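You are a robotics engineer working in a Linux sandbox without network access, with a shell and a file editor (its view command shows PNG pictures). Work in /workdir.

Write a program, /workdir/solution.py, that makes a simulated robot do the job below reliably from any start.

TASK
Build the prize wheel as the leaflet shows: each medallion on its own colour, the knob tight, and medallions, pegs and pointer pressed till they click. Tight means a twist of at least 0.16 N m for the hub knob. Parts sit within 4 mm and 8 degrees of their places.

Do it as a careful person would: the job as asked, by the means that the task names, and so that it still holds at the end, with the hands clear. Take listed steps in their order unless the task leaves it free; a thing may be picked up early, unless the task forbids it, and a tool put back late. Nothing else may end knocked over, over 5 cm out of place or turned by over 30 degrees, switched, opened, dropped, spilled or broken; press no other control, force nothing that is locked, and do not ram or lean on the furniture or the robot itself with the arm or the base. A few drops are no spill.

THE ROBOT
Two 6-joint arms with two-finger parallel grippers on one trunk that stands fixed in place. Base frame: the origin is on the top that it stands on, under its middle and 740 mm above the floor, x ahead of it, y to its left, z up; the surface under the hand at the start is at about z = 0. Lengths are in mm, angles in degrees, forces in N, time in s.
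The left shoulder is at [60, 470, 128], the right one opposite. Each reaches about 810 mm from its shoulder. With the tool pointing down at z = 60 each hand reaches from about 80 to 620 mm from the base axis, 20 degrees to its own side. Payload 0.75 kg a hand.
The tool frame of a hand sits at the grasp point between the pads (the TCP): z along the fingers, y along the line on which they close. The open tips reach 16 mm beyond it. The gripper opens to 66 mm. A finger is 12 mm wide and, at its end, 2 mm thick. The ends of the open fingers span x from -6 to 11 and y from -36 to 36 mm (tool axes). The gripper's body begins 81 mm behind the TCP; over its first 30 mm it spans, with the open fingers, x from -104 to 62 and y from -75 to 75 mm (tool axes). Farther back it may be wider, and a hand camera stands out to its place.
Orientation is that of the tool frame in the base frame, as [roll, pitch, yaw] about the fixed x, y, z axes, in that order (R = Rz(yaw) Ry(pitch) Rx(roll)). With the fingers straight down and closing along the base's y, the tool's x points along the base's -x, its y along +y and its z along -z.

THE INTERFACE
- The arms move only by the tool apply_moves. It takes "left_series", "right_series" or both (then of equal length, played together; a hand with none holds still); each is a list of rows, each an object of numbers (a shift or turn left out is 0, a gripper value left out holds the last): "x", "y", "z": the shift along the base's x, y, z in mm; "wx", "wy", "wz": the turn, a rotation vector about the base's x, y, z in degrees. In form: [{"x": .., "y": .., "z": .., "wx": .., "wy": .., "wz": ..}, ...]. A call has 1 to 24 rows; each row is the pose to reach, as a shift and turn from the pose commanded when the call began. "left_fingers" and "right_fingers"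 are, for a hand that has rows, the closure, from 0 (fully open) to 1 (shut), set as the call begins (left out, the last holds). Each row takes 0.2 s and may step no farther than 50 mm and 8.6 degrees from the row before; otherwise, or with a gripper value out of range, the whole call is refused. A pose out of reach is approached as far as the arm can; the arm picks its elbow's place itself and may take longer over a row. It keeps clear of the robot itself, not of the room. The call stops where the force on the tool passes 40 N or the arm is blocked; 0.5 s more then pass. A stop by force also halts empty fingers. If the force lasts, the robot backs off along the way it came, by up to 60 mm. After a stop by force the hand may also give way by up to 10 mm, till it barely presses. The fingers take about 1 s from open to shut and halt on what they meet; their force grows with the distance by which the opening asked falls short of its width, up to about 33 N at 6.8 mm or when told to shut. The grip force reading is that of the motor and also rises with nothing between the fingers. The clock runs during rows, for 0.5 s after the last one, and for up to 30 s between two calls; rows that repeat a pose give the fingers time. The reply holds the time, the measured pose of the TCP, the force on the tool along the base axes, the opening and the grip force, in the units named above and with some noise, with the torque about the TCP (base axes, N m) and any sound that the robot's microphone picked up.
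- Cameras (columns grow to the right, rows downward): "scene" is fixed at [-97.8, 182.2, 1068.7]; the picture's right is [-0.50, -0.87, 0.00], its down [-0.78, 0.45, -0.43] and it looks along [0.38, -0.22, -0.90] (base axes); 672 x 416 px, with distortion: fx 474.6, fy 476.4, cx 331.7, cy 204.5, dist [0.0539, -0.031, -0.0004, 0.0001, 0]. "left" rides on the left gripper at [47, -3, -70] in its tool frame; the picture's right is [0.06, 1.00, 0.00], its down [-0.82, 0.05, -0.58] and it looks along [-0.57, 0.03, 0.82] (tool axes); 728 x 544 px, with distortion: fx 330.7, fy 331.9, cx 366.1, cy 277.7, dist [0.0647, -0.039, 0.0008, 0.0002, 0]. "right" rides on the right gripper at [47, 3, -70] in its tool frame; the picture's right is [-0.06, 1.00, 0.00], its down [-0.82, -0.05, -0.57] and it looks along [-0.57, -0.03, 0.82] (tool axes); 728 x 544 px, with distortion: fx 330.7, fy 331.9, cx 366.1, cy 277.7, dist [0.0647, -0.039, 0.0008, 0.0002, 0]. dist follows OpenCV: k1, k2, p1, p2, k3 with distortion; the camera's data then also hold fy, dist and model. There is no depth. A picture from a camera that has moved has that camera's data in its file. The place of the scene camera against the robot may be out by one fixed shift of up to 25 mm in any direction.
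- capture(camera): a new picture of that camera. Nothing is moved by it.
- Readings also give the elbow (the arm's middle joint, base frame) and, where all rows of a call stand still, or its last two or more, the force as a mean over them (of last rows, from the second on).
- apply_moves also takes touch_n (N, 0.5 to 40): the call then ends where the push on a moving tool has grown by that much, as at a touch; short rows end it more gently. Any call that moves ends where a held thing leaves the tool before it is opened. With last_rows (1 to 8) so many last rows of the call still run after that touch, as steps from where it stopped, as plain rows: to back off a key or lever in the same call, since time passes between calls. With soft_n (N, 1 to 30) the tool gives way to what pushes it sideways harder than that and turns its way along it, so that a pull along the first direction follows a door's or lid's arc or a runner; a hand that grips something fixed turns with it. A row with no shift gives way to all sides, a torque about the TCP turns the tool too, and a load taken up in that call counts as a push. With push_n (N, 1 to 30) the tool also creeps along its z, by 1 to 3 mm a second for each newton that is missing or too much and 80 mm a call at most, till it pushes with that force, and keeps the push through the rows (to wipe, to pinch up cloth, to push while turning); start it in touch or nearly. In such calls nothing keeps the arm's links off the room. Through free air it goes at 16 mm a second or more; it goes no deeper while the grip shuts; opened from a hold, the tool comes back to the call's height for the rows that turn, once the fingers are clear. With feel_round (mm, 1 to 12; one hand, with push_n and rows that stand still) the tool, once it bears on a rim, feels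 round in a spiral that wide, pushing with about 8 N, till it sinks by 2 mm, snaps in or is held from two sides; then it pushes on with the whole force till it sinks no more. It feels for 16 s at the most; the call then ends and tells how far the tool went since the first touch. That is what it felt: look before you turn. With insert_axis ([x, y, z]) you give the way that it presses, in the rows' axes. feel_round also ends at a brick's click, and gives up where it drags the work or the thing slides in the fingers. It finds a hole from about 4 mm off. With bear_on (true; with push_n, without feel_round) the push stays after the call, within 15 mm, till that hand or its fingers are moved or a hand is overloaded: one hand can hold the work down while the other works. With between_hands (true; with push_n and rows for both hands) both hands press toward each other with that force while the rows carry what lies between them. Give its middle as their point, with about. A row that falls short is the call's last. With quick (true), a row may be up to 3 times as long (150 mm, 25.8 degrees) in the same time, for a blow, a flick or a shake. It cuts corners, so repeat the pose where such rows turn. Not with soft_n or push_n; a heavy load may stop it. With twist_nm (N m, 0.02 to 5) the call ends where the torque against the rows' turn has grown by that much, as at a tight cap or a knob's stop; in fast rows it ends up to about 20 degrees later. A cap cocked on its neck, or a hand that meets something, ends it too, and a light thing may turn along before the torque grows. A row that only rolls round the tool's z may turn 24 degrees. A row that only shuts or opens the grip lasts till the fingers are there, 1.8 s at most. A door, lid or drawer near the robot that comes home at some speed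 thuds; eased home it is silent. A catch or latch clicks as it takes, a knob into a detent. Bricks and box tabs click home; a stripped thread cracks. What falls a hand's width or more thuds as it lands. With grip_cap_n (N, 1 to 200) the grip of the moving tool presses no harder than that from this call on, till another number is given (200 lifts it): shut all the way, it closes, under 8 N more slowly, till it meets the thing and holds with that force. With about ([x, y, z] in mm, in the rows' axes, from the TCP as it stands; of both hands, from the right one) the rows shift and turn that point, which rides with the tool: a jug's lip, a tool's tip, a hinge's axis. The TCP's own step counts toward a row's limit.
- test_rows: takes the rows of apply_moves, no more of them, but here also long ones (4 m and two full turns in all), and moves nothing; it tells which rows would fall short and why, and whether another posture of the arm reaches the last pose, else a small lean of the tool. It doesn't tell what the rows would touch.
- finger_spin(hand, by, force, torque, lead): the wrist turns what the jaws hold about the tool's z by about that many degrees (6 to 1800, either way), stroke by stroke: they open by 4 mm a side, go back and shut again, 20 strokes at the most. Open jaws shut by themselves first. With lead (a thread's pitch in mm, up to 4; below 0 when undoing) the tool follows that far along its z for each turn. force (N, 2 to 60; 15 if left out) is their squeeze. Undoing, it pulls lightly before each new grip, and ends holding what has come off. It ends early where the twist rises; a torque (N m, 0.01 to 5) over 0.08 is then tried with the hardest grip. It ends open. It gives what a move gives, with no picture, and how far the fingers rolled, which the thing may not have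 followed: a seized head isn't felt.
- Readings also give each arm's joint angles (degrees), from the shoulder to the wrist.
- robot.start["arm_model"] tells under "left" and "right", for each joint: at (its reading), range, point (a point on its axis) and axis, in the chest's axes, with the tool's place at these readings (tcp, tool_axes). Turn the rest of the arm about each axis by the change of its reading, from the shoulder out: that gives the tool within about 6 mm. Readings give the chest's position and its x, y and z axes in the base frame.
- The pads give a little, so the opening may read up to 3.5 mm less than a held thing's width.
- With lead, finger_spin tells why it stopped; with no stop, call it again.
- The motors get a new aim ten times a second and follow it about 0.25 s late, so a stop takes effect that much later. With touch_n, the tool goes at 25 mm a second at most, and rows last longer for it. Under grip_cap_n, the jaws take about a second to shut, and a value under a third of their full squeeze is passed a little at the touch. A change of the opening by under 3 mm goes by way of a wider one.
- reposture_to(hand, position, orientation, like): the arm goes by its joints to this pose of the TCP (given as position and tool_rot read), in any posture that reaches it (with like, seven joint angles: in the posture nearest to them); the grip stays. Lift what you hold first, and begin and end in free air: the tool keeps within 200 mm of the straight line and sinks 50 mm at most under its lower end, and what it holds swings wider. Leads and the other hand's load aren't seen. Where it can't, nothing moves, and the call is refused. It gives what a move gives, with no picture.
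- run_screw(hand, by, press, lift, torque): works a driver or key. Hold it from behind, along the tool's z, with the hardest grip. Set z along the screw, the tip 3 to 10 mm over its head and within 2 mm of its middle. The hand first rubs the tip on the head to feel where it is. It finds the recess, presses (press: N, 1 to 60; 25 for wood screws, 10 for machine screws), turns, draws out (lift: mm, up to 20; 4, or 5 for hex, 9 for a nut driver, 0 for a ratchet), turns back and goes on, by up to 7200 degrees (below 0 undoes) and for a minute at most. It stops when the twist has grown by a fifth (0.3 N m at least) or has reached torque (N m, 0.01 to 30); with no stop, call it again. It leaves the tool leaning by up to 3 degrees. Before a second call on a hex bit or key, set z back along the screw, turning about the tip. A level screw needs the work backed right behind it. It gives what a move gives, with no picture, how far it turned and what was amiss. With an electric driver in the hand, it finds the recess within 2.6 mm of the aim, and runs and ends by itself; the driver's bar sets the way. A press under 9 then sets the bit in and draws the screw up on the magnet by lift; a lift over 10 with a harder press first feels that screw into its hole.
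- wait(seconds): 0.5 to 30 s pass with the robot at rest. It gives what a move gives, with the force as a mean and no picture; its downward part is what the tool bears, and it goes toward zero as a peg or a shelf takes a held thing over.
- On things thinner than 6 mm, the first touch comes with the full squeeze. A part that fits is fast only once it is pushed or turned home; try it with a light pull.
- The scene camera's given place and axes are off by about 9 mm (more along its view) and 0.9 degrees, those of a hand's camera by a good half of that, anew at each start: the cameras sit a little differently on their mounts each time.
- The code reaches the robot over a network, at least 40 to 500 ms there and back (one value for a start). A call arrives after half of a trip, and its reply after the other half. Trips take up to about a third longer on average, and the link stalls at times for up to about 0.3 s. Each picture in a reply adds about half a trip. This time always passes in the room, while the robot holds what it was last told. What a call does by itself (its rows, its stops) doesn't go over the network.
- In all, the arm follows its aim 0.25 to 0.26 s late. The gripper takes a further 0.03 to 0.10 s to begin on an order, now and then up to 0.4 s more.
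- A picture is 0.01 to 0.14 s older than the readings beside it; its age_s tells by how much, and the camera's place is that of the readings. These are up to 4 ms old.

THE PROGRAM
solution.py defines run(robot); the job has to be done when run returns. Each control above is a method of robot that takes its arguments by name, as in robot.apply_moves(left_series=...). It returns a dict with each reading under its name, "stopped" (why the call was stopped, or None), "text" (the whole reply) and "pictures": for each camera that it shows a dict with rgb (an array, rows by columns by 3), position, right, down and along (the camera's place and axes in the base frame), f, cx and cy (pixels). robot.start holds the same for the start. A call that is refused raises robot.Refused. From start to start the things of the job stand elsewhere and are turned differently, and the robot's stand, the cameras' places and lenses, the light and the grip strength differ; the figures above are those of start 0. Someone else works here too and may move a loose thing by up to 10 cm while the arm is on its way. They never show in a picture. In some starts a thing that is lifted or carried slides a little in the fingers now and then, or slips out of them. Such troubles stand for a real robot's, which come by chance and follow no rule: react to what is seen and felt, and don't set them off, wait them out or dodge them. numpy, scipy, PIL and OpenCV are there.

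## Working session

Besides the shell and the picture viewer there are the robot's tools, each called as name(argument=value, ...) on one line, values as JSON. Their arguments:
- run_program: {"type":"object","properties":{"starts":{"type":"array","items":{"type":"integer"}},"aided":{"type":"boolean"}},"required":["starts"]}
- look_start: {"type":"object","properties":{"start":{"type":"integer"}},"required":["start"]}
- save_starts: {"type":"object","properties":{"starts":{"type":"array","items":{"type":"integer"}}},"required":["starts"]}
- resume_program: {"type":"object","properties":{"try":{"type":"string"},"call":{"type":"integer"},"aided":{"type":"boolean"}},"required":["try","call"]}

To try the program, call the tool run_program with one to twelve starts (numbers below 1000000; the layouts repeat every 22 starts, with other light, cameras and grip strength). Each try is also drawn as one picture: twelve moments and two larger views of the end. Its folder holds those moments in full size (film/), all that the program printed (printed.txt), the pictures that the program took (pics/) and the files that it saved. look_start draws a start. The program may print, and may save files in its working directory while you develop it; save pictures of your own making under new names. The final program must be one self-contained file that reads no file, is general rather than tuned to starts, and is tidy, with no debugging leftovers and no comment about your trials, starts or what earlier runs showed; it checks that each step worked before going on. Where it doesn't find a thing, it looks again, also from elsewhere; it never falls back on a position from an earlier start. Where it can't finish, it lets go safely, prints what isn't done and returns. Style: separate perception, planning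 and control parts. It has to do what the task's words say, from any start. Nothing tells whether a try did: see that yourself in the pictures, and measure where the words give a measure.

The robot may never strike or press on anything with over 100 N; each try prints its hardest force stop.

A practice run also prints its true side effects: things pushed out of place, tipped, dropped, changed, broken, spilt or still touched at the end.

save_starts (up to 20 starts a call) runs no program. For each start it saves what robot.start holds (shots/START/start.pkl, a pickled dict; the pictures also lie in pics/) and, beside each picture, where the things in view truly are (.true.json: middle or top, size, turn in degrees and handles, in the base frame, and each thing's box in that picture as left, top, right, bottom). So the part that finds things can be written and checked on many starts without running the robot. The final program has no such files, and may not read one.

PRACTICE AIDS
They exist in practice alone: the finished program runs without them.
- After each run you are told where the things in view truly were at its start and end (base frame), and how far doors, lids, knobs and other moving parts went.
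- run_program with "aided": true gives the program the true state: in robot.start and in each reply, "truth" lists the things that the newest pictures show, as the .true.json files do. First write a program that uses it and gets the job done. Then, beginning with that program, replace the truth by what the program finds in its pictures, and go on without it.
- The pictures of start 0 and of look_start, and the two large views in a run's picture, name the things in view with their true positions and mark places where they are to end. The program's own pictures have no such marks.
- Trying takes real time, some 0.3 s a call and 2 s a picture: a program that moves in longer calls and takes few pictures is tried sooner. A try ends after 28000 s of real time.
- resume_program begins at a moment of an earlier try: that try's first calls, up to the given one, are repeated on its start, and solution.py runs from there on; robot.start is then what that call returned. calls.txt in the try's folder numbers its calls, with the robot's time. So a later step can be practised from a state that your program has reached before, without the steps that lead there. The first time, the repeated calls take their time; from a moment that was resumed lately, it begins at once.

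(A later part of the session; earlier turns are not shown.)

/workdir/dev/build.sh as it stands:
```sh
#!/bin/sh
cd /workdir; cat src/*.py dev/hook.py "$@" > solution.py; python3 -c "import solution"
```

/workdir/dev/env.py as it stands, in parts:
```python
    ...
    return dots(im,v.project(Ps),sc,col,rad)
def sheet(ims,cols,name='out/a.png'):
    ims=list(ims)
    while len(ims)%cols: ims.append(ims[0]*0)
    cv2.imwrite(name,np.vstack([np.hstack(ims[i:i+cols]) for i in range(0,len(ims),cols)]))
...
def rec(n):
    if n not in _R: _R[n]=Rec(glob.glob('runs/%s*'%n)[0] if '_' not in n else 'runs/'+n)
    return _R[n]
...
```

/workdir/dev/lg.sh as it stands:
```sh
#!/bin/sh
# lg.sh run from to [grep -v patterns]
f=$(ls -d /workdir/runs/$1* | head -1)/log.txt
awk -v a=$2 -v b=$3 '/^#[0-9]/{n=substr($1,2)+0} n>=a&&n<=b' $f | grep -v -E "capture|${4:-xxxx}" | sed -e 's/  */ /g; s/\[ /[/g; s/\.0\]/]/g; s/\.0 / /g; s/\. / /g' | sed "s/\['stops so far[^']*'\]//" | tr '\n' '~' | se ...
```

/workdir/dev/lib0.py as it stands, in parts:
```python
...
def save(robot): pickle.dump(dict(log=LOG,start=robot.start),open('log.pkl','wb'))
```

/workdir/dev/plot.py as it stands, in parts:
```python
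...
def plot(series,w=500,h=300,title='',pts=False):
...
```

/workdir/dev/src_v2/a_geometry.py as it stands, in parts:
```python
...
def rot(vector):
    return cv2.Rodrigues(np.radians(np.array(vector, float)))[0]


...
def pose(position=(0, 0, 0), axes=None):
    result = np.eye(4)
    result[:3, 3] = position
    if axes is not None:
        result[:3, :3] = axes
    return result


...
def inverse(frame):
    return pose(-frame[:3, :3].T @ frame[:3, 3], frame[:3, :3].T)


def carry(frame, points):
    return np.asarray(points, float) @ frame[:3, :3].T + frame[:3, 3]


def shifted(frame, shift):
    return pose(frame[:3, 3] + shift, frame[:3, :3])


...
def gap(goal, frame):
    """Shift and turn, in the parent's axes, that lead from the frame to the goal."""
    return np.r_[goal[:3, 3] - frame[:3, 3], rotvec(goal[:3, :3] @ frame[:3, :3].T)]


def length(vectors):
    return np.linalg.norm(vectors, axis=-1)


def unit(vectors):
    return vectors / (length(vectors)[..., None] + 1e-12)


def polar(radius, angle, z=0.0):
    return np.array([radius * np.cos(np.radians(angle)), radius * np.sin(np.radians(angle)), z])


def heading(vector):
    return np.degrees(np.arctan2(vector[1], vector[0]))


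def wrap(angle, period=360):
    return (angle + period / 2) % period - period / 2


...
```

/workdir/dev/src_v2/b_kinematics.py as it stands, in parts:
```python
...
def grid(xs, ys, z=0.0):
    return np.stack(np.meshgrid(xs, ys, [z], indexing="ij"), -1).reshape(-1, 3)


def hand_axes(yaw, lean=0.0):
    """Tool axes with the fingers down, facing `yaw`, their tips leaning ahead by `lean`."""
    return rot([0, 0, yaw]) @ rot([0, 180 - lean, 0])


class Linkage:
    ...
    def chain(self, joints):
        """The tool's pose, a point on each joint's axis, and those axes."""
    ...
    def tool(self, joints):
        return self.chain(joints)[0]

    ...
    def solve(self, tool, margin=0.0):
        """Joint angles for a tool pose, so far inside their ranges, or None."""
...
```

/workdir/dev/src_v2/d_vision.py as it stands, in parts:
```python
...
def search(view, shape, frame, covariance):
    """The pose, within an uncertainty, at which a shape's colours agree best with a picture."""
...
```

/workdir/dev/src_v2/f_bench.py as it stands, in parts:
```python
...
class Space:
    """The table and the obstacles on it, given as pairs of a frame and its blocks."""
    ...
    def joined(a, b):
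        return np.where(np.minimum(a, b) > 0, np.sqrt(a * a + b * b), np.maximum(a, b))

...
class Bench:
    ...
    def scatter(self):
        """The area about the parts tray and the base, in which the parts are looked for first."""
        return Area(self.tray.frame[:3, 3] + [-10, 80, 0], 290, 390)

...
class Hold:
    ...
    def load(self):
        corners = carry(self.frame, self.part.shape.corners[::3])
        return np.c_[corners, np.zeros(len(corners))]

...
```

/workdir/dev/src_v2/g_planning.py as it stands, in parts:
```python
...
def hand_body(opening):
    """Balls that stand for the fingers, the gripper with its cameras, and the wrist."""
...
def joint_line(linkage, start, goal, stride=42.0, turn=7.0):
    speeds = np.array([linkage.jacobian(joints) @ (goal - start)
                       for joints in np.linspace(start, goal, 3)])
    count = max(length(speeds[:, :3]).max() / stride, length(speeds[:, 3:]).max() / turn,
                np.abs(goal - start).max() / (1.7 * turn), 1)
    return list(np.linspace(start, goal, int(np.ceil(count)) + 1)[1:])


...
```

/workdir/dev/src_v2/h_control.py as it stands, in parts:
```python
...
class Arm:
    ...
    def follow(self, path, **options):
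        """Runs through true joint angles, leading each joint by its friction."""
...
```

```bash
cd /workdir && dev/lg.sh 035_start2 440 451 | cut -c1-200; echo; dev/lg.sh 035_start21 372 388 | cut -c1-200; echo;  dev/lg.sh 035_start21 404 415 | cut -c1-200; grep -h -A3 "snap" runs/035*/log.txt | grep -v "sink\|^--" | cut -c1-140 | head -90
```

```text
#440 r 4 t 1067.7 [322.1 -4.8 83.4] f [7.6 11.4 -1.3] tq 0.07 op 25  miss [1.2 -1 -1.3] q [63 29 77 -9 61 39.]
#441 r 8 t 1070.2 [321.8 -5.1 83.5] f [-0.4 -0.6 -0.2] tq 0.03 op 25  settle [0.8 -1.2 1.7]
#442 r 8 t 1072.8 [322.3 -3.8 81.6] f [-0.1 -3.1 -0.9] tq 0.1 op 25  settle [1.3 0.1 -0.1]
#443 r 8 t 1075.3 [321.6 -3.4 82.1] f [-1.4 -1 -1.7] tq 0.01 op 25  settle [0.7 0.4 0.4]
 HOLD 0.70 [2.1 -0.1 -0.8 0.1 5.4] 0.72 [2.5 -0.3 -1.2 0.3 6.3] ERR [4 -5.9 0.2] tilt 0/5
 sight Wheel doubt 1.2 m 49 sh 0.42 [-0.1 0.3 0.2 -0 -0.1 -0]
 LINE way [-0.3 0.2 -0.4] target [325.2 -9.4 42.3] sh 0.42 sink left 20.4 push -4.8
#445 r 4 t 1078.1 [321.7 -3.3 71] f [-0.5 -0.7 3.4] tq 0.06 op 25  sink left 9.3 push -0.3
#446 r 4 t 1079.8 [321.5 -3.8 67.5] f [-3.8 -7 5.2] tq 0.04 op 25  sink left 5.9 push 1.5
#447 r 4 t 1081.6 [321.7 -2.8 66.7] f [-1.9 -4.6 9.5] tq 0.05 op 25 ['heard: snap'] sink left 5 push 3.9
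#448 r 2 t 1082.9 [321.8 -1.9 67] f [2.7 5.8 2.9] tq 0.02 op 25 ['heard: pop']
#449 r 4 {'fingers': 0.27} t 1085 [321.9 -1.6 66.1] f [3.6 7.8 0.4] tq 0.02 op 48 ['heard: snap']
#450 r 4 t 1086.8 [320.9 -2.2 111.5] f [0.4 1.9 -4.6] tq -0.06 op 48  miss [-0.5 -1.1 0.4] q [63 29 72 -9 67 38.]
CHECKPOINT 450 red medallion real 1143 cpu 125
LEG #450 black medallion [344.9 -230.8 14.5] up 1 cost 0.1 ('right', 10, 0) op 48 48 seat [215.4 -4.7 41.8] turn 0
#451 r 6 {'fingers': 0.27} t 1089.5 [340.8 -223.2 76] f [6.4 6.2 -1.2] tq -0.02 op 48  miss [-1.9 -0.1 -0.4] q [40 4 116 1 50 -6.]

#372 l 8 t 888.6 [182.3 149 79.3] f [1.5 -2.3 -0.8] tq -0.11 op 25.3  settle [1 1.6 -0.8]
#373 l 8 t 891.2 [180.8 147.8 78.3] f [-0.9 1 -2.1] tq 0.06 op 25.3  settle [-0.6 0.3 -1.8]
 HOLD 0.65 [0.2 -0.1 0.3 0 -0.1] 0.65 [0.1 -0.1 0.4 0.1 -0.1] ERR [-2.1 1.6 -0.4] tilt 0/1
 sight Wheel doubt 1.1 m 67 sh 0.45 [0.3 -0.2 -0 0.1 -0 -0]
 LINE way [0.9 -0.6 1.8] target [182.2 150.3 40.8] sh 0.45
#375 l 8 t 895 [181.3 147.8 79.9] f [0.5 1 -0.9] tq -0.14 op 25.3  settle [-0.1 0.6 -0.2]
 HOLD 0.65 [0.1 -0.1 0.3 0 -0.2] 0.65 [0 -0.1 0.5 0.1 -0.3] ERR [-1.5 0.5 -0.8] tilt 1/1
 sight Wheel doubt 1 m 66 sh 0.43 [-0.1 -0.2 0 0 0 -0]
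 LINE way [0.1 -0.7 0.2] target [182.1 150.2 40.8] sh 0.43 sink left 19.8 push -4.2
#377 l 4 t 897.8 [180.1 148 72.2] f [-1.6 1.5 2.8] tq 0.09 op 25.3  sink left 12.2 push 0.5
#378 l 4 t 899.7 [181 147.6 68.3] f [0.5 1.5 4.5] tq -0.09 op 25.3  sink left 8.3 push -0.6
#379 l 4 t 901.5 [180.5 148 66.6] f [-2.3 6.9 6] tq -0.05 op 25.3  sink left 6.6 push 2.3
#380 l 4 t 903.5 [180.7 147.5 66.3] f [-3.6 9.7 13.6] tq 0.09 op 25.3  sink left 6.3 push 5.9
#381 l 4 t 905.3 [180.4 147.3 66] f [-2.9 12.1 19.6] tq -0.01 op 25.3  sink left 6 push 10.6
#382 l 4 t 907.2 [180.4 147.2 65.9] f [-4 13.6 19.3] tq 0.01 op 25.3  sink left 5.9 push 12.8
#383 l 4 t 908.9 [180.4 147.1 65.9] f [-6.7 13.6 21.5] tq 0.07 op 25.3  sink left 5.9 push 13.6 sink left 5.9 push 13.6
#384 l 4 t 910.8 [180.6 147 65.8] f [-7.7 15.4 26] tq 0.16 op 25.3  sink left 5.8 push 17.8
#385 l 4 t 912.6 [180.7 146.9 65.7] f [-9.9 21.3 31.8] tq 0.19 op 25.3 ['heard: snap'] sink left 5.8 push 21.9
#386 l 2 t 914 [180.6 147 66.4] f [-0.6 0.3 -1.5] tq 0.06 op 25.3 ['heard: pop']
#387 l 4 {'fingers': 0.27} t 916.2 [180.8 147.3 66.7] f [0.5 0.4 -1.1] tq 0.08 op 48.3 
#388 l 4 t 918 [180.6 147.5 113.6] f [-0.3 0 -5] tq -0.06 op 48.3  miss [-0.4 0.2 1.9] q [-68 -9 125 -3 47 7.]
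CHECKPOINT 388 red medallion real 901 cpu 66
LEG #388 green medallion [177.4 -202.5 14.5] up 1 cost 0.3 ('right', 20, 0) op 48 48 seat [265.8 105.3 41.8] turn 0

#404 r 8 t 954.7 [268.2 91.3 85.4] f [-5.1 -11 -3.5] tq -0.01 op 25.2  settle [-1.1 2.6 4.4]
#405 r 8 t 957.6 [266.9 89 75.6] f [7.2 17.5 0.8] tq 0.03 op 25.2  settle [-2.5 0.2 -5.5]
#406 r 8 t 960.2 [268.9 87.8 86] f [-6.8 -13.9 -2.8] tq 0.05 op 25.2  settle [-0.3 -0.9 4.9]
#407 r 8 t 962.7 [270.2 90.2 85.3] f [-0.8 0.2 0] tq 0.04 op 25.2  settle [0.9 1.6 4.3]
#408 r 8 t 965.3 [268.8 89 80.4] f [-0.6 2 -2] tq -0.03 op 25.2  settle [-0.5 0.3 -0.7]
 HOLD 0.79 [0.4 0 -0.2 -0.1 0.6] 0.80 [0.4 0 -0.3 0 0.6] ERR [-1.3 3.5 -0.3] tilt 0/0
 sight Wheel doubt 1.1 m 110 sh 0.51 [-0.2 0.2 0.2 0.1 0.1 0]
 LINE way [0.1 0.5 0.6] target [265.4 97.1 41.8] sh 0.51 sink left 19.4 push -4.5
#410 r 4 t 968.1 [268.6 87.8 68.7] f [-4.6 -12.4 0.1] tq 0.02 op 25.2  sink left 7.6 push -1.5
#411 r 4 t 970 [268.8 88.7 67] f [-6.4 -14 3.8] tq 0.04 op 25.2  sink left 5.9 push 1.7
#412 r 4 t 971.8 [269.1 89.1 66.9] f [-4.8 -11.1 7.7] tq 0.04 op 25.2 ['heard: snap'] sink left 5.8 push 6.3
#413 r 2 t 973.2 [269.2 89 67.2] f [-2.7 -4.9 -1.1] tq -0.08 op 25.2 ['heard: pop']
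#414 r 4 {'fingers': 0.27} t 975.4 [273.5 88.4 67.7] f [4.2 6.8 0.4] tq -0.06 op 48.3 
#415 r 4 t 977.1 [274.1 87.7 106.7] f [-5.1 -10.7 -3.6] tq 0.08 op 48.3  miss [0.3 -0.6 -6] q [64 49 37 17 83 -57.]
CHECKPOINT 415 red medallion real 960 cpu 68
LEG #415 yellow medallion [201.7 -275.7 14.5] up 1 cost 0.1 ('right', 10, 0) op 48 48 seat [232 53.3 41.8] turn 0
#321 l 4  t 690.8 [323.5 63.3 66.1] f [-2.7 3.2 5.8] tq 0.04 op 25.0 ['heard: snap']
#322 l 1  t 691.8 [323.5 63.2 66.1] f [-2.0 2.0 -0.8] tq 0.07 op 25.0 
#323 l 4 {'fingers': 0.27} t 693.8 [323.2 63.5 66.2] f [-2.3 2.7 -0.2] tq 0.05 op 48.0 
#348 l 4  t 738.9 [295.6 169.7 65.8] f [-4.4 7.0 6.9] tq 0.0 op 25.4 ['heard: snap']
#349 l 1  t 739.9 [295.7 169.5 65.9] f [-0.6 -1.6 1.8] tq 0.05 op 25.4 
#350 l 4 {'fingers': 0.27} t 741.7 [296.1 169.9 66.0] f [0.3 0.1 -0.7] tq -0.06 op 48.4 
#423 l 4  t 1032.2 [303.8 54.9 64.2] f [-1.8 5.7 8.0] tq -0.01 op 25.3 ['heard: snap']
#424 l 2  t 1033.5 [303.8 54.9 64.2] f [0.4 -1.6 -0.6] tq 0.01 op 25.3 
#425 l 4 {'fingers': 0.27} t 1035.7 [303.7 54.9 64.3] f [0.6 -0.5 -0.8] tq 0.0 op 48.3 
#447 r 4  t 1081.6 [321.7 -2.8 66.7] f [-1.9 -4.6 9.5] tq 0.05 op 25.0 ['heard: snap']
#448 r 2  t 1082.9 [321.8 -1.9 67.0] f [2.7 5.8 2.9] tq 0.02 op 25.0 ['heard: pop']
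#449 r 4 {'fingers': 0.27} t 1085.0 [321.9 -1.6 66.1] f [3.6 7.8 0.4] tq 0.02 op 48.0 ['heard: snap']
#450 r 4  t 1086.8 [320.9 -2.2 111.5] f [0.4 1.9 -4.6] tq -0.06 op 48.0 
      miss [-0.5 -1.1 0.4] q [63. 29. 72. -9. 67. 38.]
CHECKPOINT 450 red medallion real 1143 cpu 125
#474 r 4  t 1135.4 [208.5 -3.2 67.2] f [-2.1 -6.8 5.1] tq -0.01 op 25.0 ['heard: snap']
#475 r 1  t 1136.5 [208.5 -3.2 67.4] f [-0.6 -2.8 -0.4] tq 0.05 op 25.0 
#476 r 4 {'fingers': 0.27} t 1138.7 [209.2 -3.3 67.3] f [1.1 -0.1 0.0] tq 0.07 op 48.0 
#498 r 4  t 1182.8 [236.3 -48.7 68.9] f [-3.1 -5.8 5.3] tq -0.01 op 25.3 ['heard: snap']
#499 r 1  t 1184.0 [236.3 -48.9 69.2] f [-0.5 -1.0 -1.4] tq -0.01 op 25.0 
#500 r 4 {'fingers': 0.27} t 1186.1 [236.1 -49.3 69.0] f [-0.1 0.1 -0.7] tq 0.05 op 48.0 
#521 r 4  t 1226.6 [292.7 -46.5 68.2] f [-4.1 -7.9 7.5] tq 0.12 op 25.3 ['heard: snap']
#522 r 2  t 1228.0 [292.8 -46.7 68.7] f [-2.3 -5.7 -0.6] tq 0.02 op 25.3 
#523 r 4 {'fingers': 0.27} t 1229.9 [292.4 -46.3 68.7] f [-0.1 0.6 0.5] tq -0.03 op 48.3 
#548 r 4  t 1280.9 [236.5 47.5 71.7] f [-1.4 -1.7 6.7] tq 0.0 op 25.3 ['heard: snap']
#549 r 1  t 1282.1 [236.7 47.8 71.8] f [5.0 10.2 2.5] tq 0.06 op 25.3 
#550 r 4 {'fingers': 0.27} t 1284.0 [236.3 47.8 71.8] f [0.9 2.2 -0.6] tq -0.05 op 48.3 
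#573 r 4  t 1328.5 [193.4 41.0 71.3] f [-2.0 -8.1 6.7] tq 0.05 op 10.6 ['heard: snap']
#574 r 2  t 1329.8 [193.3 40.7 71.6] f [-0.6 -3.1 -2.0] tq 0.02 op 10.6 
#575 r 4 {'fingers': 0.48} t 1332.0 [192.4 41.1 71.7] f [-0.6 -0.7 -0.7] tq -0.03 op 33.6 
#598 r 4  t 1378.5 [335.3 42.3 70.8] f [-5.9 -11.1 8.3] tq 0.04 op 10.6 ['heard: snap']
#599 r 2  t 1379.9 [335.2 42.6 71.1] f [-0.3 1.6 1.9] tq 0.03 op 10.6 
#600 r 4 {'fingers': 0.48} t 1382.1 [336.0 42.7 71.2] f [0.4 1.8 0.5] tq -0.02 op 33.6 
#623 r 4  t 1427.9 [267.1 -79.3 69.2] f [0.0 -1.8 12.1] tq 0.06 op 10.6 ['heard: snap']
#624 r 2  t 1429.2 [267.0 -79.1 71.2] f [-0.5 -2.3 1.0] tq 0.0 op 10.6 
#625 r 4 {'fingers': 0.48} t 1431.2 [267.6 -78.3 71.3] f [2.4 5.3 0.7] tq -0.02 op 33.6 
#645 r 4  t 1469.4 [192.8 -41.9 73.6] f [-1.0 -3.2 9.3] tq 0.03 op 10.6 ['heard: snap']
#646 r 2  t 1471.0 [193.0 -42.0 74.8] f [0.2 1.9 1.6] tq 0.05 op 10.6 
#647 r 4 {'fingers': 0.48} t 1473.2 [192.2 -41.1 74.9] f [0.6 2.2 0.0] tq -0.04 op 33.6 
#670 r 4  t 1518.9 [337.7 -39.5 70.9] f [-2.7 -2.4 13.8] tq -0.01 op 10.6 ['heard: snap']
#671 r 2  t 1520.2 [338.1 -39.0 71.4] f [-0.7 -1.4 -0.2] tq -0.02 op 10.6 
#672 r 4 {'fingers': 0.48} t 1522.4 [337.7 -39.1 71.7] f [-0.4 -1.3 -0.3] tq -0.02 op 33.6 
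#700 r 4  t 1580.2 [261.8 82.4 71.9] f [-2.9 -8.9 7.9] tq 0.04 op 10.2 ['heard: snap']
#701 r 2  t 1581.5 [261.9 82.3 72.3] f [-2.7 -6.5 -1.6] tq 0.04 op 10.2 
#702 r 4 {'fingers': 0.48} t 1583.7 [262.0 82.7 70.9] f [5.4 11.8 1.8] tq 0.03 op 34.6 
#759 r 4  t 1694.2 [266.7 -125.1 106.4] f [-3.0 -2.7 2.7] tq -0.05 op 18.9 ['heard: snap']
#760 r 1  t 1695.4 [266.7 -125.1 106.4] f [-1.0 0.4 -1.6] tq -0.06 op 18.9 
#761 r 4 {'fingers': 0.36} t 1697.3 [266.8 -125.0 106.6] f [-0.8 -1.4 -2.0] tq -0.03 op 41.9 
#385 l 4  t 912.6 [180.7 146.9 65.7] f [-9.9 21.3 31.8] tq 0.19 op 25.3 ['heard: snap']
#386 l 2  t 914.0 [180.6 147.0 66.4] f [-0.6 0.3 -1.5] tq 0.06 op 25.3 ['heard: pop']
#387 l 4 {'fingers': 0.27} t 916.2 [180.8 147.3 66.7] f [0.5 0.4 -1.1] tq 0.08 op 48.3 
#412 r 4  t 971.8 [269.1 89.1 66.9] f [-4.8 -11.1 7.7] tq 0.04 op 25.2 ['heard: snap']
#413 r 2  t 973.2 [269.2 89.0 67.2] f [-2.7 -4.9 -1.1] tq -0.08 op 25.2 ['heard: pop']
#414 r 4 {'fingers': 0.27} t 975.4 [273.5 88.4 67.7] f [4.2 6.8 0.4] tq -0.06 op 48.3 
#439 r 4  t 1029.5 [229.9 46.0 69.7] f [-2.9 -6.9 4.0] tq 0.06 op 25.2 ['heard: snap']
#440 r 1  t 1030.7 [229.9 46.0 69.7] f [-1.3 -0.8 -1.3] tq 0.02 op 25.2 
#441 r 4 {'fingers': 0.27} t 1032.9 [229.1 46.1 69.6] f [0.6 5.0 -0.6] tq -0.03 op 48.1 
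#460 r 4  t 1071.2 [177.4 60.0 69.9] f [-2.1 -6.7 2.2] tq -0.03 op 25.2 ['heard: snap']
#461 r 1  t 1072.4 [177.4 60.1 70.0] f [-0.4 2.1 0.6] tq 0.0 op 25.2 
#462 r 4 {'fingers': 0.27} t 1074.4 [177.2 60.5 70.0] f [0.0 2.8 1.0] tq -0.02 op 48.3 
#506 r 4  t 1179.5 [202.1 44.2 66.7] f [-2.0 -9.6 13.5] tq 0.0 op 25.3 ['heard: snap']
#507 r 2  t 1181.0 [202.3 44.1 66.9] f [-0.1 -1.6 -1.1] tq 0.05 op 25.3 
#508 r 4 {'fingers': 0.27} t 1183.1 [201.7 44.2 67.0] f [-0.2 2.7 -0.2] tq -0.06 op 48.3 ['heard: pop']
```

```bash
cd /workdir && cat > dev/tr.py <<'E'
exec(open('dev/env.py').read())
R=rec(sys.argv[1]); n=int(sys.argv[2])
m=[m for m in R.meta if m['n']>=n][0]
print(m['n'])
for t in m['truth']:
    if len(sys.argv)<4 or any(a in t['name'] for a in sys.argv[3:]): print({k:v for k,v in t.items() if k not in('box',)})
E
python3 dev/tr.py 035_start2 750 | cut -c1-300
```

```text
753
{'name': 'wheel base', 'centre': [266.0, -21.0, 45.0], 'size': [250.0, 210.0, 91.0], 'yaw': -90.0, 'tilt': 0, 'foot_top_z': [0.0, 91.0]}
{'name': 'prize wheel', 'centre': [267.0, -1.0, 50.0], 'size': [184.0, 184.0, 32.0], 'yaw': -93.0, 'tilt': 0, 'foot_top_z': [34.0, 66.0]}
{'name': 'long spacer', 'centre': [266.0, -124.0, 51.0], 'size': [18.0, 18.0, 58.0], 'yaw': -24.0, 'tilt': 0, 'foot_top_z': [22.0, 80.0]}
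{'name': 'red medallion', 'centre': [264.0, -56.0, 53.0], 'size': [27.0, 27.0, 21.0], 'yaw': 49.0, 'tilt': 0, 'foot_top_z': [42.0, 63.0]}
{'name': 'yellow medallion', 'centre': [313.0, -31.0, 53.0], 'size': [27.0, 27.0, 21.0], 'yaw': -14.0, 'tilt': 0, 'foot_top_z': [42.0, 63.0]}
{'name': 'green medallion', 'centre': [316.0, 24.0, 53.0], 'size': [27.0, 27.0, 21.0], 'yaw': -163.0, 'tilt': 0, 'foot_top_z': [42.0, 63.0]}
{'name': 'blue medallion', 'centre': [270.0, 54.0, 53.0], 'size': [27.0, 27.0, 21.0], 'yaw': 146.0, 'tilt': 0, 'foot_top_z': [42.0, 63.0]}
{'name': 'white medallion', 'centre': [221.0, 29.0, 53.0], 'size': [27.0, 27.0, 21.0], 'yaw': 51.0, 'tilt': 0, 'foot_top_z': [42.0, 63.0]}
{'name': 'hub knob', 'centre': [266.0, -1.0, 76.0], 'size': [32.0, 32.0, 18.0], 'yaw': 14.0, 'tilt': 0, 'foot_top_z': [67.0, 85.0]}
{'name': 'black medallion', 'centre': [218.0, -26.0, 53.0], 'size': [27.0, 27.0, 21.0], 'yaw': 61.0, 'tilt': 0, 'foot_top_z': [42.0, 63.0]}
{'name': 'brass peg', 'centre': [185.0, 3.0, 58.0], 'size': [12.0, 12.0, 30.0], 'yaw': 157.0, 'tilt': 1, 'foot_top_z': [43.0, 73.0]}
{'name': 'brass peg', 'centre': [222.0, -69.0, 58.0], 'size': [12.0, 12.0, 30.0], 'yaw': 159.0, 'tilt': 3, 'foot_top_z': [43.0, 74.0]}
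{'name': 'brass peg', 'centre': [349.0, -5.0, 58.0], 'size': [12.0, 12.0, 30.0], 'yaw': -115.0, 'tilt': 1, 'foot_top_z': [43.0, 73.0]}
{'name': 'brass peg', 'centre': [230.0, 72.0, 58.0], 'size': [12.0, 12.0, 30.0], 'yaw': -176.0, 'tilt': 1, 'foot_top_z': [43.0, 73.0]}
{'name': 'brass peg', 'centre': [312.0, 68.0, 58.0], 'size': [12.0, 12.0, 30.0], 'yaw': -116.0, 'tilt': 1, 'foot_top_z': [43.0, 73.0]}
{'name': 'brass peg', 'centre': [304.0, -74.0, 58.0], 'size': [12.0, 12.0, 30.0], 'yaw': 73.0, 'tilt': 0, 'foot_top_z': [43.0, 73.0]}
```

```bash
cd /workdir && cat > dev/x7.py <<'E'
def main(job):
    out=[]; rng=np.random.default_rng(1)
    for A in job.arms: A.follow(joint_line(A.linkage,A.joints,A.rest))
    for A,n in zip(job.arms,(60,260)):
        L=A.linkage; origin=L.tool(A.command); sg=np.sign(L.shoulder[1])
        for i in range(n):
            for _ in range(200):
                z=rng.uniform(15,170); spin=rng.uniform(-160,160); lean=rng.uniform(-45,50); roll=rng.normal(0,8)
                if i%4<3:
                    yaw=rng.uniform(-60,60); ax=hand_axes(yaw+spin,lean)@rot([roll,0,0])
                    P=[pose(L.shoulder*[1,1,0]+polar(r,yaw,z),ax) for r in np.linspace(300,70,18)]
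                else:
                    a=rng.uniform(-70,70); ax=hand_axes(-sg*80+spin,lean)@rot([roll,0,0])
                    P=[pose(polar(r,a,z),ax) for r in np.linspace(260,30,18)]
                Q=[L.solve(p,3) for p in P]
                k=[q is None for q in Q]; k=k.index(True) if any(k) else len(k)
                if k>8 and abs(Q[0][3])<70: break
            P=P[:k]; pre=[L.tool(q) for q in np.linspace(A.command,Q[0],7)[1:-1]]
            rows=[np.zeros(6)]
            for p in pre+P:
                row=gap(p,origin)
                if length(row[3:]-rows[-1][3:])>180: row[3:]-=360*unit(row[3:])
                rows.append(row)
            try: r=SPY.r.test_rows(**{A.side+'_series':[dict(zip('x y z wx wy wz'.split(),x.tolist())) for x in rows[1:]]})['text']
            except Exception as e: r='ERR '+str(e)
            out.append((A.side,P,r))
            if i<2: print(r[:700])
    pickle.dump(out,open('d.pkl','wb'))
E
dev/build.sh dev/x7.py
```

```text
(no output)
```

run_program(starts=[0], aided=true)

```text
start 0: the program ran to its end; ended at 119 s after 322 calls; force stops 0; side effects: none; picture: runs/036_start0/film.png
truly, at the start (base frame, mm): wheel base middle [358.0, 40.0, 45.0], turned -90.0 degrees; nylon bearing middle [386.0, -299.0, 10.0], turned 112.0 degrees; prize wheel middle [373.0, 316.0, 20.0], turned -60.0 degrees; long spacer middle [495.0, 57.0, 29.0], turned -103.0 degrees; red medallion middle [165.0, -375.0, 11.0], turned -103.0 degrees; yellow medallion middle [366.0, -188.0, 15.0], turned -4.0 degrees; green medallion middle [407.0, -472.0, 11.0], turned 142.0 degrees; blue medallion middle [275.0, -468.0, 11.0], turned 102.0 degrees; white medallion middle [347.0, -471.0, 11.0], turned -126.0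 degrees; hub knob middle [156.0, -165.0, 9.0], turned -68.0 degrees; black medallion middle [190.0, -267.0, 11.0], turned 89.0 degrees; brass peg middle [500.0, 141.0, 15.0], turned -75.0 degrees; brass peg middle [189.0, -424.0, 15.0], turned -10.0 degrees; brass peg middle [152.0, -117.0, 15.0], turned 141.0 degrees; brass peg middle [448.0, -316.0, 19.0], turned 136.0 degrees; brass peg middle [516.0, -355.0, 15.0], turned -59.0 degrees
truly, at the end (base frame, mm): wheel base middle [358.0, 40.0, 45.0], turned -90.0 degrees; nylon bearing middle [386.0, -299.0, 10.0], turned 112.0 degrees; prize wheel middle [373.0, 316.0, 20.0], turned -60.0 degrees; long spacer middle [495.0, 57.0, 29.0], turned -103.0 degrees; red medallion middle [165.0, -375.0, 11.0], turned -103.0 degrees; yellow medallion middle [366.0, -188.0, 15.0], turned -4.0 degrees; green medallion middle [407.0, -472.0, 11.0], turned 142.0 degrees; blue medallion middle [275.0, -468.0, 11.0], turned 102.0 degrees; white medallion middle [347.0, -471.0, 11.0], turned -126.0 degrees; hub knob middle [156.0, -165.0, 9.0], turned -68.0 degrees; black medallion middle [190.0, -267.0, 11.0], turned 89.0 degrees; brass peg middle [500.0, 141.0, 15.0], turned -75.0 degrees; brass peg middle [189.0, -424.0, 15.0], turned -10.0 degrees; brass peg middle [152.0, -117.0, 15.0], turned 141.0 degrees; brass peg middle [448.0, -316.0, 19.0], turned 136.0 degrees; brass peg middle [516.0, -355.0, 15.0], turned -59.0 degrees
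left hand would fall short: row 19, 20, 21, 22, 23 (row 19: the arm would meet the robot's body; short by 8.0 mm and 0.0 degrees; no clear posture reaches the last pose from here)
left hand would fall short: row 17, 18, 19, 20, 21, 22, 23 (row 17: the arm would meet the robot's body; short by 8.0 mm and 0.0 degrees; no clear posture reaches the last pose from here)
right hand would fall short: row 19, 20, 21, 22, 23 (row 19: the arm would meet the robot's body; short by 7.0 mm and 0.0 degrees; no clear posture reaches the last pose from here)
every row is in reach
DONE
calls 2 real 103 robot 2 cpu 3 mem 99
```

```bash
cd /workdir && cat > dev/an19.py <<'E'
exec(open('dev/env.py').read())
import re,collections
D=pickle.load(open('runs/036_start0/d.pkl','rb')); R=rec('035_start0')
print(collections.Counter(re.sub(r'[\d.]+','',t.split('(')[1].split(';')[0]) if '(' in t else t[:60] for s,P,t in D))
def seg(p,a,b):
    t=np.clip((p-a)@(b-a)/((b-a)@(b-a)),0,1); return length(p-a-t[:,None]*(b-a))
rows=[]
for i,(s,P,t) in enumerate(D):
    L=R.rigs[s].linkage
    m=re.search(r"\(row (\d+): the arm would meet the robot's body; short by ([\d.]+) mm",t)
    if not m: 
        if 'every' in t: T=P[-1]; hit=0
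        else: continue
    else:
        k=int(m[1])-6; hit=1
        if k<1: continue
        T=shifted(P[k],unit(P[0][:3,3]-P[k][:3,3])*float(m[2]))
    q=L.solve(T); tool,pts,ax=L.chain(q); B=hand_body(66)[:-2]; H=carry(T,B[:,:3])
    own=i%4<3 if s=='left' else (i-60)%4<3
    c=L.shoulder if own else np.zeros(3)
    d=length((H-c)[:,:2])-B[:,3]; j=d.argmin()
    u=seg(H,pts[0],pts[0]+rot([0,0,q[0]])@rot([0,q[1],0])[:,2]*300)-B[:,3]
    rows.append((own,hit,d[j],H[j,2],u.min(),H[u.argmin(),2],*B[j,:3],length((T[:3,3]-c)[:2]),T[2,3],*q[1:]))
rows=np.array(rows); np.save('out/self.npy',rows)
np.set_printoptions(precision=0,linewidth=200,threshold=99999)
import matplotlib; matplotlib.use('Agg'); import matplotlib.pyplot as plt
f,a=plt.subplots(1,3,figsize=(15,6))
for k,(own,x,y) in enumerate(((1,2,3),(1,4,5),(0,2,3))):
    r=rows[rows[:,0]==own]; h=r[:,1]==1; a[k].scatter(r[h,x],r[h,y],c=r[h,6],cmap='jet',vmin=-100,vmax=60); a[k].scatter(r[~h,x],r[~h,y],c='k',marker='+'); a[k].grid()
plt.tight_layout(); plt.savefig('out/a.png',dpi=70)
E
python3 dev/an19.py 2>&1 | tail -5; cat dev/plot.py | head -20
```

```text
Traceback (most recent call last):
  File "/workdir/dev/an19.py", line 26, in <module>
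    import matplotlib; matplotlib.use('Agg'); import matplotlib.pyplot as plt
    ^^^^^^^^^^^^^^^^^
ModuleNotFoundError: No module named 'matplotlib'
import numpy as np,cv2
def plot(series,w=500,h=300,title='',pts=False):
    im=np.full((h,w,3),255,np.uint8); X=np.hstack([s[0] for s in series]); Y=np.hstack([s[1] for s in series])
    x0,x1,y0,y1=X.min(),X.max(),Y.min(),Y.max(); f=lambda x,y:np.c_[40+(np.array(x)-x0)/(x1-x0+1e-9)*(w-50),h-20-(np.array(y)-y0)/(y1-y0+1e-9)*(h-40)].astype(np.int32)
    cols=[(0,0,0),(0,0,255),(255,0,0),(0,160,0),(200,0,200),(0,160,200),(160,160,0)]
    cv2.polylines(im,[f([x0,x1],[0,0])],False,(200,200,200))
    for i,(x,y) in enumerate(series):
        P=f(x,y)
        if not pts: cv2.polylines(im,[P],False,cols[i%7],1,cv2.LINE_AA)
        for p in P: cv2.circle(im,tuple(p.tolist()),2 if len(P)<150 else 1,cols[i%7],-1)
    for t,p in (('%.2f'%y1,(0,22)),('%.2f'%y0,(0,h-20)),('%.1f'%x0,(40,h-5)),('%.1f'%x1,(w-45,h-5)),(title,(w//2,12))): cv2.putText(im,t,p,0,.4,(0,0,0))
    return im
```

```bash
cd /workdir && python3 - <<'E'
s=open('dev/an19.py').read(); s=s[:s.index('import matplotlib')]
s+='''exec(open('dev/plot.py').read()); ims=[]
for k,(own,x,y) in enumerate(((1,2,3),(1,4,5),(0,2,3))):
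    r=rows[rows[:,0]==own]; h=r[:,1]==1
    ims.append(plot([(r[m,x],r[m,y]) for m in (~h,h&(r[:,6]<-60),h&(r[:,6]>-60)&(r[:,8]<-60),h&(r[:,8]>-60))],400,400,pts=True))
sheet(ims,3)
'''
open('dev/an19.py','w').write(s)
E
python3 dev/an19.py
```

```text
Counter({"row : the arm would meet the robot's body": 273, 'every row is in reach': 46, "row : the arm can't take that pose from this posture": 1})
```

View /workdir/out/a.png

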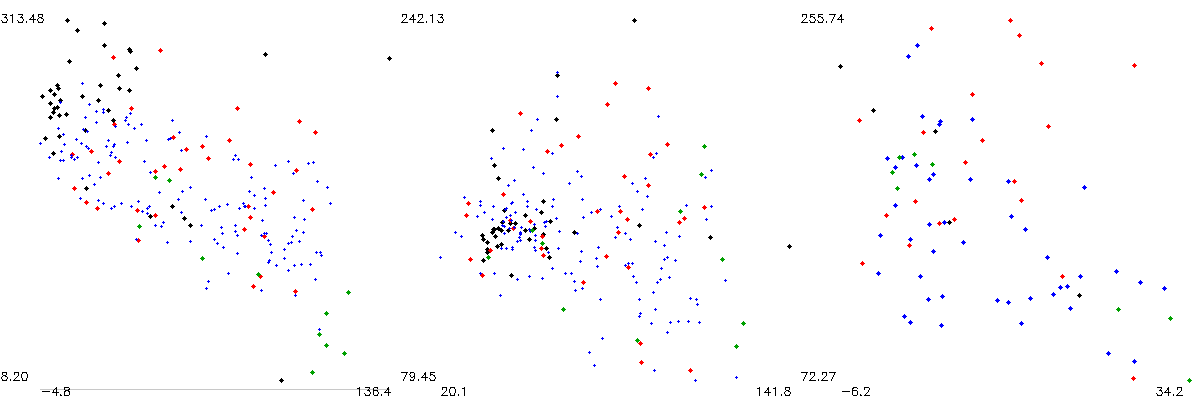

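```bash
cd /workdir && python3 - <<'E'
s=open('dev/an19.py').read(); s=s[:s.index('    q=L.solve(T)')]
s+='''    own=i%4<3 if s=='left' else (i-60)%4<3
    if own: rows.append((hit,shifted(T,-L.shoulder*[1,1,0]),L.solve(T),L))
print(L.shoulder)
hit=np.array([r[0] for r in rows])==1; Ts=np.array([r[1] for r in rows]); Q=np.array([r[2] for r in rows])
B=hand_body(66)[:-2]
extra=np.c_[grid((-101,-60,-20,20,59),(-72,-36,0,36,72),-84),np.full(25,7)]
from scipy.optimize import least_squares
def boxd(H,cx,hx,hy,h,c):
    x,y,z=np.abs(H[...,0]-cx)-hx,np.abs(H[...,1])-hy,H[...,2]-h
    return Space.joined(Space.joined(x+c,y+c)-c,z)
for name,B in (('body',B),('box',np.vstack([B,extra]))):
    H=np.einsum('nij,kj->nki',Ts[:,:3,:3],B[:,:3])+Ts[:,None,:3,3]
    def f(p):
        d=(boxd(H,*p[:5])-B[:,3]-p[5]).min(1); return np.where(hit,d,np.minimum(d,0))
    best=min((least_squares(f,np.array([0,70,70,100,30,30])+np.random.default_rng(k).normal(0,20,6),loss='soft_l1',f_scale=4) for k in range(8)),key=lambda r:r.cost)
    r=f(best.x); print(name,best.x,np.percentile(r[hit],[0,5,25,50,75,95,100]))
    for j in np.argsort(-r)[:12]: print(round(r[j]),Ts[j,:3,3].round(),Q[j].round())
'''
open('dev/an20.py','w').write(s)
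E
python3 dev/an20.py
```

```text
Counter({"row : the arm would meet the robot's body": 273, 'every row is in reach': 46, "row : the arm can't take that pose from this posture": 1})
[  59.9 -470.1  127.9]
body [-468.64  521.01   34.07   56.09   -2.27   58.92] [-26.03 -14.63  -4.32   0.25   3.89  19.21  43.04]
43 [ 71.  84. 158.] [-16. -63. 150.  30.  96.  75.]
40 [ 76.  98. 165.] [133. -61. 153. -39. 102. -78.]
37 [ 85.  34. 169.] [ -40.  -43.  145.   25.  106. -134.]
35 [ 82. -41. 160.] [ 40. -66. 149. -25. 100.  81.]
32 [ 85.  -4. 161.] [ -51.  -26.  142.   19.  109. -151.]
31 [ 56. -48. 170.] [ 10. -64. 145. -17. 100. 134.]
30 [117. -20. 152.] [ 54. -69. 153. -32.  91. -80.]
29 [140.   0. 133.] [ -66.  -49.  156.   40.   89. -107.]
21 [ 66. -63. 150.] [-98. -40. 146.  22. 101.  41.]
21 [ 73. -57. 151.] [ 10. -24. 143. -21. 106. 150.]
19 [102. -44. 142.] [ 41. -47. 151. -30.  97. -56.]
17 [105. -14. 145.] [ -69.  -31.  148.   29.  102. -144.]
box [  97.57  124.67  288.49  394.45 -684.48 -130.73] [-7.68 -2.48 -0.68 -0.18  0.9   4.27 19.39]
19 [148.  48.  56.] [ -1.  -1. 138.  15.  80.  36.]
19 [129.  26.  73.] [  3.  -6. 138.   5.  85.   4.]
12 [125. -87.  41.] [-11.   3. 139. -18.  78.  -6.]
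10 [131. -32.  52.] [ -0.   6. 136.  -9.  86. 164.]
7 [131. -46.  25.] [  6.   8. 140. -18.  76. 167.]
6 [177. -72.  25.] [  8. -10. 152. -36.  53. -49.]
6 [177. -11.  20.] [ -26.   -8.  148.   24.   56. -128.]
5 [  93. -112.   35.] [-66. -21. 153.  13.  58.  13.]
5 [157.  54.  16.] [ -15.    4.  145.   30.   66. -152.]
5 [165. -87.  40.] [ -24.  -23.  151.   -4.   48. -113.]
4 [250.  49.  40.] [ -9. -17. 157.  63.  30.  80.]
4 [111.  65. 102.] [  20.  -27.  143.    7.   82. -164.]
```

```bash
cd /workdir && python3 - <<'E'
s=open('dev/an20.py').read(); s=s[:s.index('def boxd')]
s+='''
I=np.array([inverse(T) for T in Ts])
def dist(pts,lo,hi):
    P=np.einsum('nij,kj->nki',I[:,:3,:3],pts)+I[:,None,:3,3]
    return length(P-np.clip(P,lo,hi)).min(1)
def g(p):
    pts=np.array([[p[0],0,z] for z in np.linspace(p[1],p[2],3)])
    return np.minimum(dist(pts,[-104,-75,-160],[62,75,-81]),dist(pts,[-15,-50,-81],[20,50,0]))-p[3]
def f(p): d=g(p); return np.where(hit,d,np.minimum(d,0))
best=min((least_squares(f,np.array([0,0,70,100])+np.random.default_rng(k).normal(0,20,4),loss='soft_l1',f_scale=4) for k in range(8)),key=lambda r:r.cost)
r=f(best.x); print(best.x,np.percentile(r[hit],[0,5,25,50,75,95,100]))
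for j in np.argsort(-r)[:8]: print(round(r[j]),Ts[j,:3,3].round(),Q[j].round())
for p in ([0,0,60,100],[0,40,40,100],[0,30,30,100],[0,50,50,100]): print(p,np.percentile(g(np.array(p))[hit],[0,5,25,50,75,95,100]))
'''
open('dev/an20.py','w').write(s)
E
python3 dev/an20.py
```

```text
Counter({"row : the arm would meet the robot's body": 273, 'every row is in reach': 46, "row : the arm can't take that pose from this posture": 1})
[  59.9 -470.1  127.9]
[ 16.65  23.36  30.18 103.13] [-45.15 -25.88  -6.32  -0.01   6.56  15.81  33.66]
34 [ 71.  84. 158.] [-16. -63. 150.  30.  96.  75.]
32 [ 76.  98. 165.] [133. -61. 153. -39. 102. -78.]
32 [ 82. -41. 160.] [ 40. -66. 149. -25. 100.  81.]
27 [ 85.  34. 169.] [ -40.  -43.  145.   25.  106. -134.]
25 [117. -20. 152.] [ 54. -69. 153. -32.  91. -80.]
24 [140.   0. 133.] [ -66.  -49.  156.   40.   89. -107.]
23 [ 56. -48. 170.] [ 10. -64. 145. -17. 100. 134.]
22 [134. -41.  84.] [-16.  -9. 136.  -1.  86.  21.]
[0, 0, 60, 100] [-61.51 -39.13 -18.41  -2.09   8.67  15.76  25.3 ]
[0, 40, 40, 100] [-45.54 -23.71  -3.08   9.2   15.41  23.48  33.16]
[0, 30, 30, 100] [-36.69 -18.19   4.67  14.23  19.84  28.94  41.21]
[0, 50, 50, 100] [-53.92 -32.22 -11.3    3.07  11.95  19.23  28.92]
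```

```bash
cd /workdir && python3 - <<'E'
s=open('dev/an20.py').read(); s=s[:s.index('I=np.array([inv')]
s+='''
B=np.vstack([B,extra]); H=np.einsum('nij,kj->nki',Ts[:,:3,:3],B[:,:3])+Ts[:,None,:3,3]
J=Space.joined
models={'box':(lambda p:J(J(H[...,0]-p[0],np.abs(H[...,1])-p[1]),H[...,2]-p[2])-p[3],[60,60,70,40]),
 'cyl':(lambda p:J(length(H[...,:2]-[p[0],0])-p[1],H[...,2]-p[2])-p[3],[0,60,70,40])}
for name,(m,p0) in models.items():
    g=lambda p:(m(p)-B[:,3]).min(1)
    def f(p): d=g(p); return np.where(hit,d,np.minimum(d,0))
    best=min((least_squares(f,np.array(p0)+np.random.default_rng(k).normal(0,20,4),loss='soft_l1',f_scale=4) for k in range(8)),key=lambda r:r.cost)
    r=f(best.x); print(name,best.x,np.percentile(r[hit],[0,5,25,50,75,95,100]))
    for j in np.argsort(-r)[:8]: print(round(r[j]),Ts[j,:3,3].round(),Q[j].round())
'''
open('dev/an20.py','w').write(s)
E
python3 dev/an20.py
```

```text
Counter({"row : the arm would meet the robot's body": 273, 'every row is in reach': 46, "row : the arm can't take that pose from this posture": 1})
[  59.9 -470.1  127.9]
box [60.14 40.13 62.64 49.35] [-52.47 -22.61  -4.48   0.01   3.87  20.25  43.81]
44 [ 71.  84. 158.] [-16. -63. 150.  30.  96.  75.]
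43 [ 76.  98. 165.] [133. -61. 153. -39. 102. -78.]
40 [ 85.  34. 169.] [ -40.  -43.  145.   25.  106. -134.]
36 [ 82. -41. 160.] [ 40. -66. 149. -25. 100.  81.]
35 [ 85.  -4. 161.] [ -51.  -26.  142.   19.  109. -151.]
34 [ 56. -48. 170.] [ 10. -64. 145. -17. 100. 134.]
30 [117. -20. 152.] [ 54. -69. 153. -32.  91. -80.]
30 [140.   0. 133.] [ -66.  -49.  156.   40.   89. -107.]
cyl [ 8.41 69.09 73.01 36.49] [-49.84 -19.5   -4.68  -0.32   5.46  22.12  45.26]
45 [ 76.  98. 165.] [133. -61. 153. -39. 102. -78.]
43 [ 85.  34. 169.] [ -40.  -43.  145.   25.  106. -134.]
37 [ 85.  -4. 161.] [ -51.  -26.  142.   19.  109. -151.]
37 [ 56. -48. 170.] [ 10. -64. 145. -17. 100. 134.]
36 [ 71.  84. 158.] [-16. -63. 150.  30.  96.  75.]
35 [ 82. -41. 160.] [ 40. -66. 149. -25. 100.  81.]
30 [117. -20. 152.] [ 54. -69. 153. -32.  91. -80.]
27 [ 66. -63. 150.] [-98. -40. 146.  22. 101.  41.]
```

```bash
cd /workdir && python3 - <<'E'
s=open('dev/an20.py').read(); s=s[:s.index('B=np.vstack([B,extra])')]
s+='''
J=Space.joined
def W(P): return np.einsum('nij,kj->nki',Ts[:,:3,:3],np.array(P,float))+Ts[:,None,:3,3]
def cyl(H,cx,r,h): return J(length(H[...,:2]-[cx,0])-r,H[...,2]-h)
def g(p):
    a=cyl(W([[p[3],y*p[4],-p[5]] for y in (-1,-.5,0,.5,1)]),*p[:3]).min(1)-p[6]
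    b=cyl(W([[0,0,z] for z in np.linspace(-180,p[7],8)]),*p[:3]).min(1)-p[8]
    return np.minimum(a,b)
def f(p): d=g(p); return np.where(hit,d,np.minimum(d,0))
p0=[0,20,130,0,50,100,60,0,90]
best=min((least_squares(f,np.array(p0)+np.random.default_rng(k).normal(0,20,9),loss='soft_l1',f_scale=4) for k in range(12)),key=lambda r:r.cost)
r=f(best.x); print(best.x,np.percentile(r[hit],[0,5,25,50,75,95,100]))
low=hit&(Ts[:,2,3]<60)
for j in sorted(np.flatnonzero(low),key=lambda j:length(Ts[j,:2,3]))[:45]:
    T=Ts[j]; u=unit(T[:3,3]*[1,1,0]); print('res %3d r %d z %d yaw %3d leanout %3d side %3d spin %4d'%(r[j],length(T[:2,3]),T[2,3],heading(u),np.degrees(np.arcsin(T[:3,2]@u)),np.degrees(np.arcsin(np.cross(u,T[:3,2])[2])),wrap(heading(-T[:,0])-heading(u))))
'''
open('dev/an20.py','w').write(s)
E
python3 dev/an20.py
```

```text
Counter({"row : the arm would meet the robot's body": 273, 'every row is in reach': 46, "row : the arm can't take that pose from this posture": 1})
[  59.9 -470.1  127.9]
[  6.75  14.51  47.62  -0.94  30.4   53.84 135.39 -25.7  130.4 ] [-19.43 -12.88  -4.66  -0.02   6.57  18.66  60.23]
res -14 r 128 z 47 yaw  22 leanout -14 side  -6 spin    3
res -10 r 130 z 41 yaw -57 leanout -13 side  -5 spin  152
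res -12 r 131 z 28 yaw  -3 leanout -16 side   3 spin   18
res   0 r 133 z 55 yaw -22 leanout -37 side -12 spin -156
res  -5 r 135 z 59 yaw -33 leanout  -8 side   0 spin   16
res   2 r 135 z 51 yaw -13 leanout -42 side -18 spin -141
res  -5 r 138 z 35 yaw -31 leanout -14 side   7 spin  -25
res   3 r 138 z 41 yaw  -4 leanout -38 side -12 spin -135
res  -7 r 138 z 48 yaw -52 leanout -12 side   6 spin  138
res  -6 r 139 z 24 yaw -19 leanout -28 side -33 spin -130
res   2 r 140 z 42 yaw  17 leanout -29 side  -4 spin -148
res  -8 r 145 z 35 yaw -50 leanout  -5 side  13 spin  -36
res  -1 r 146 z 31 yaw  40 leanout -18 side   7 spin  142
res   0 r 149 z 37 yaw  35 leanout -16 side -11 spin -138
res   1 r 151 z 25 yaw -44 leanout -23 side -23 spin -131
res  10 r 152 z 41 yaw -34 leanout -25 side -31 spin   36
res  11 r 153 z 58 yaw -55 leanout -20 side -15 spin -125
res   3 r 154 z 33 yaw -28 leanout -17 side  31 spin  -44
res  14 r 156 z 55 yaw  18 leanout -26 side  25 spin  -67
res  -1 r 157 z 18 yaw  12 leanout -10 side   9 spin -147
res   1 r 158 z 55 yaw -26 leanout   1 side  -7 spin  -34
res   0 r 159 z 15 yaw -24 leanout -11 side  15 spin  -39
res   0 r 161 z 46 yaw   9 leanout  -6 side  15 spin  -52
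res  -2 r 161 z 27 yaw  -3 leanout -14 side  33 spin  113
res  -4 r 164 z 20 yaw -40 leanout  -9 side  44 spin   86
res  -4 r 165 z 57 yaw  -4 leanout  -1 side -46 spin  -83
res  -7 r 166 z 15 yaw  19 leanout  -7 side  40 spin   94
res   0 r 166 z 34 yaw -17 leanout -11 side   4 spin  -80
res   2 r 167 z 36 yaw  -1 leanout   3 side  -2 spin  -28
res  -7 r 167 z 54 yaw  -3 leanout  25 side  11 spin   18
res   4 r 168 z 46 yaw -50 leanout   6 side   8 spin   31
res  -3 r 168 z 51 yaw  15 leanout   0 side  23 spin  111
res  -6 r 168 z 26 yaw  -1 leanout  -4 side -18 spin  114
res   0 r 169 z 30 yaw  -7 leanout  -8 side  10 spin  113
res  -3 r 170 z 38 yaw  -2 leanout   8 side  -6 spin -144
res   1 r 172 z 47 yaw -21 leanout  -3 side  -3 spin   99
res  -3 r 174 z 18 yaw -22 leanout  -3 side -26 spin -106
res   6 r 174 z 55 yaw -28 leanout   4 side   1 spin  -52
res  -1 r 174 z 31 yaw -12 leanout   5 side  17 spin -140
res   0 r 175 z 38 yaw -36 leanout  -2 side -16 spin  -95
res   0 r 176 z 44 yaw  56 leanout   3 side   8 spin  103
res  -1 r 177 z 19 yaw  -3 leanout  -4 side  23 spin   87
res  -2 r 178 z 26 yaw -34 leanout   0 side  16 spin   79
res  -5 r 178 z 35 yaw   1 leanout   9 side  14 spin   55
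res  -7 r 179 z 36 yaw  17 leanout   8 side  17 spin   78
```

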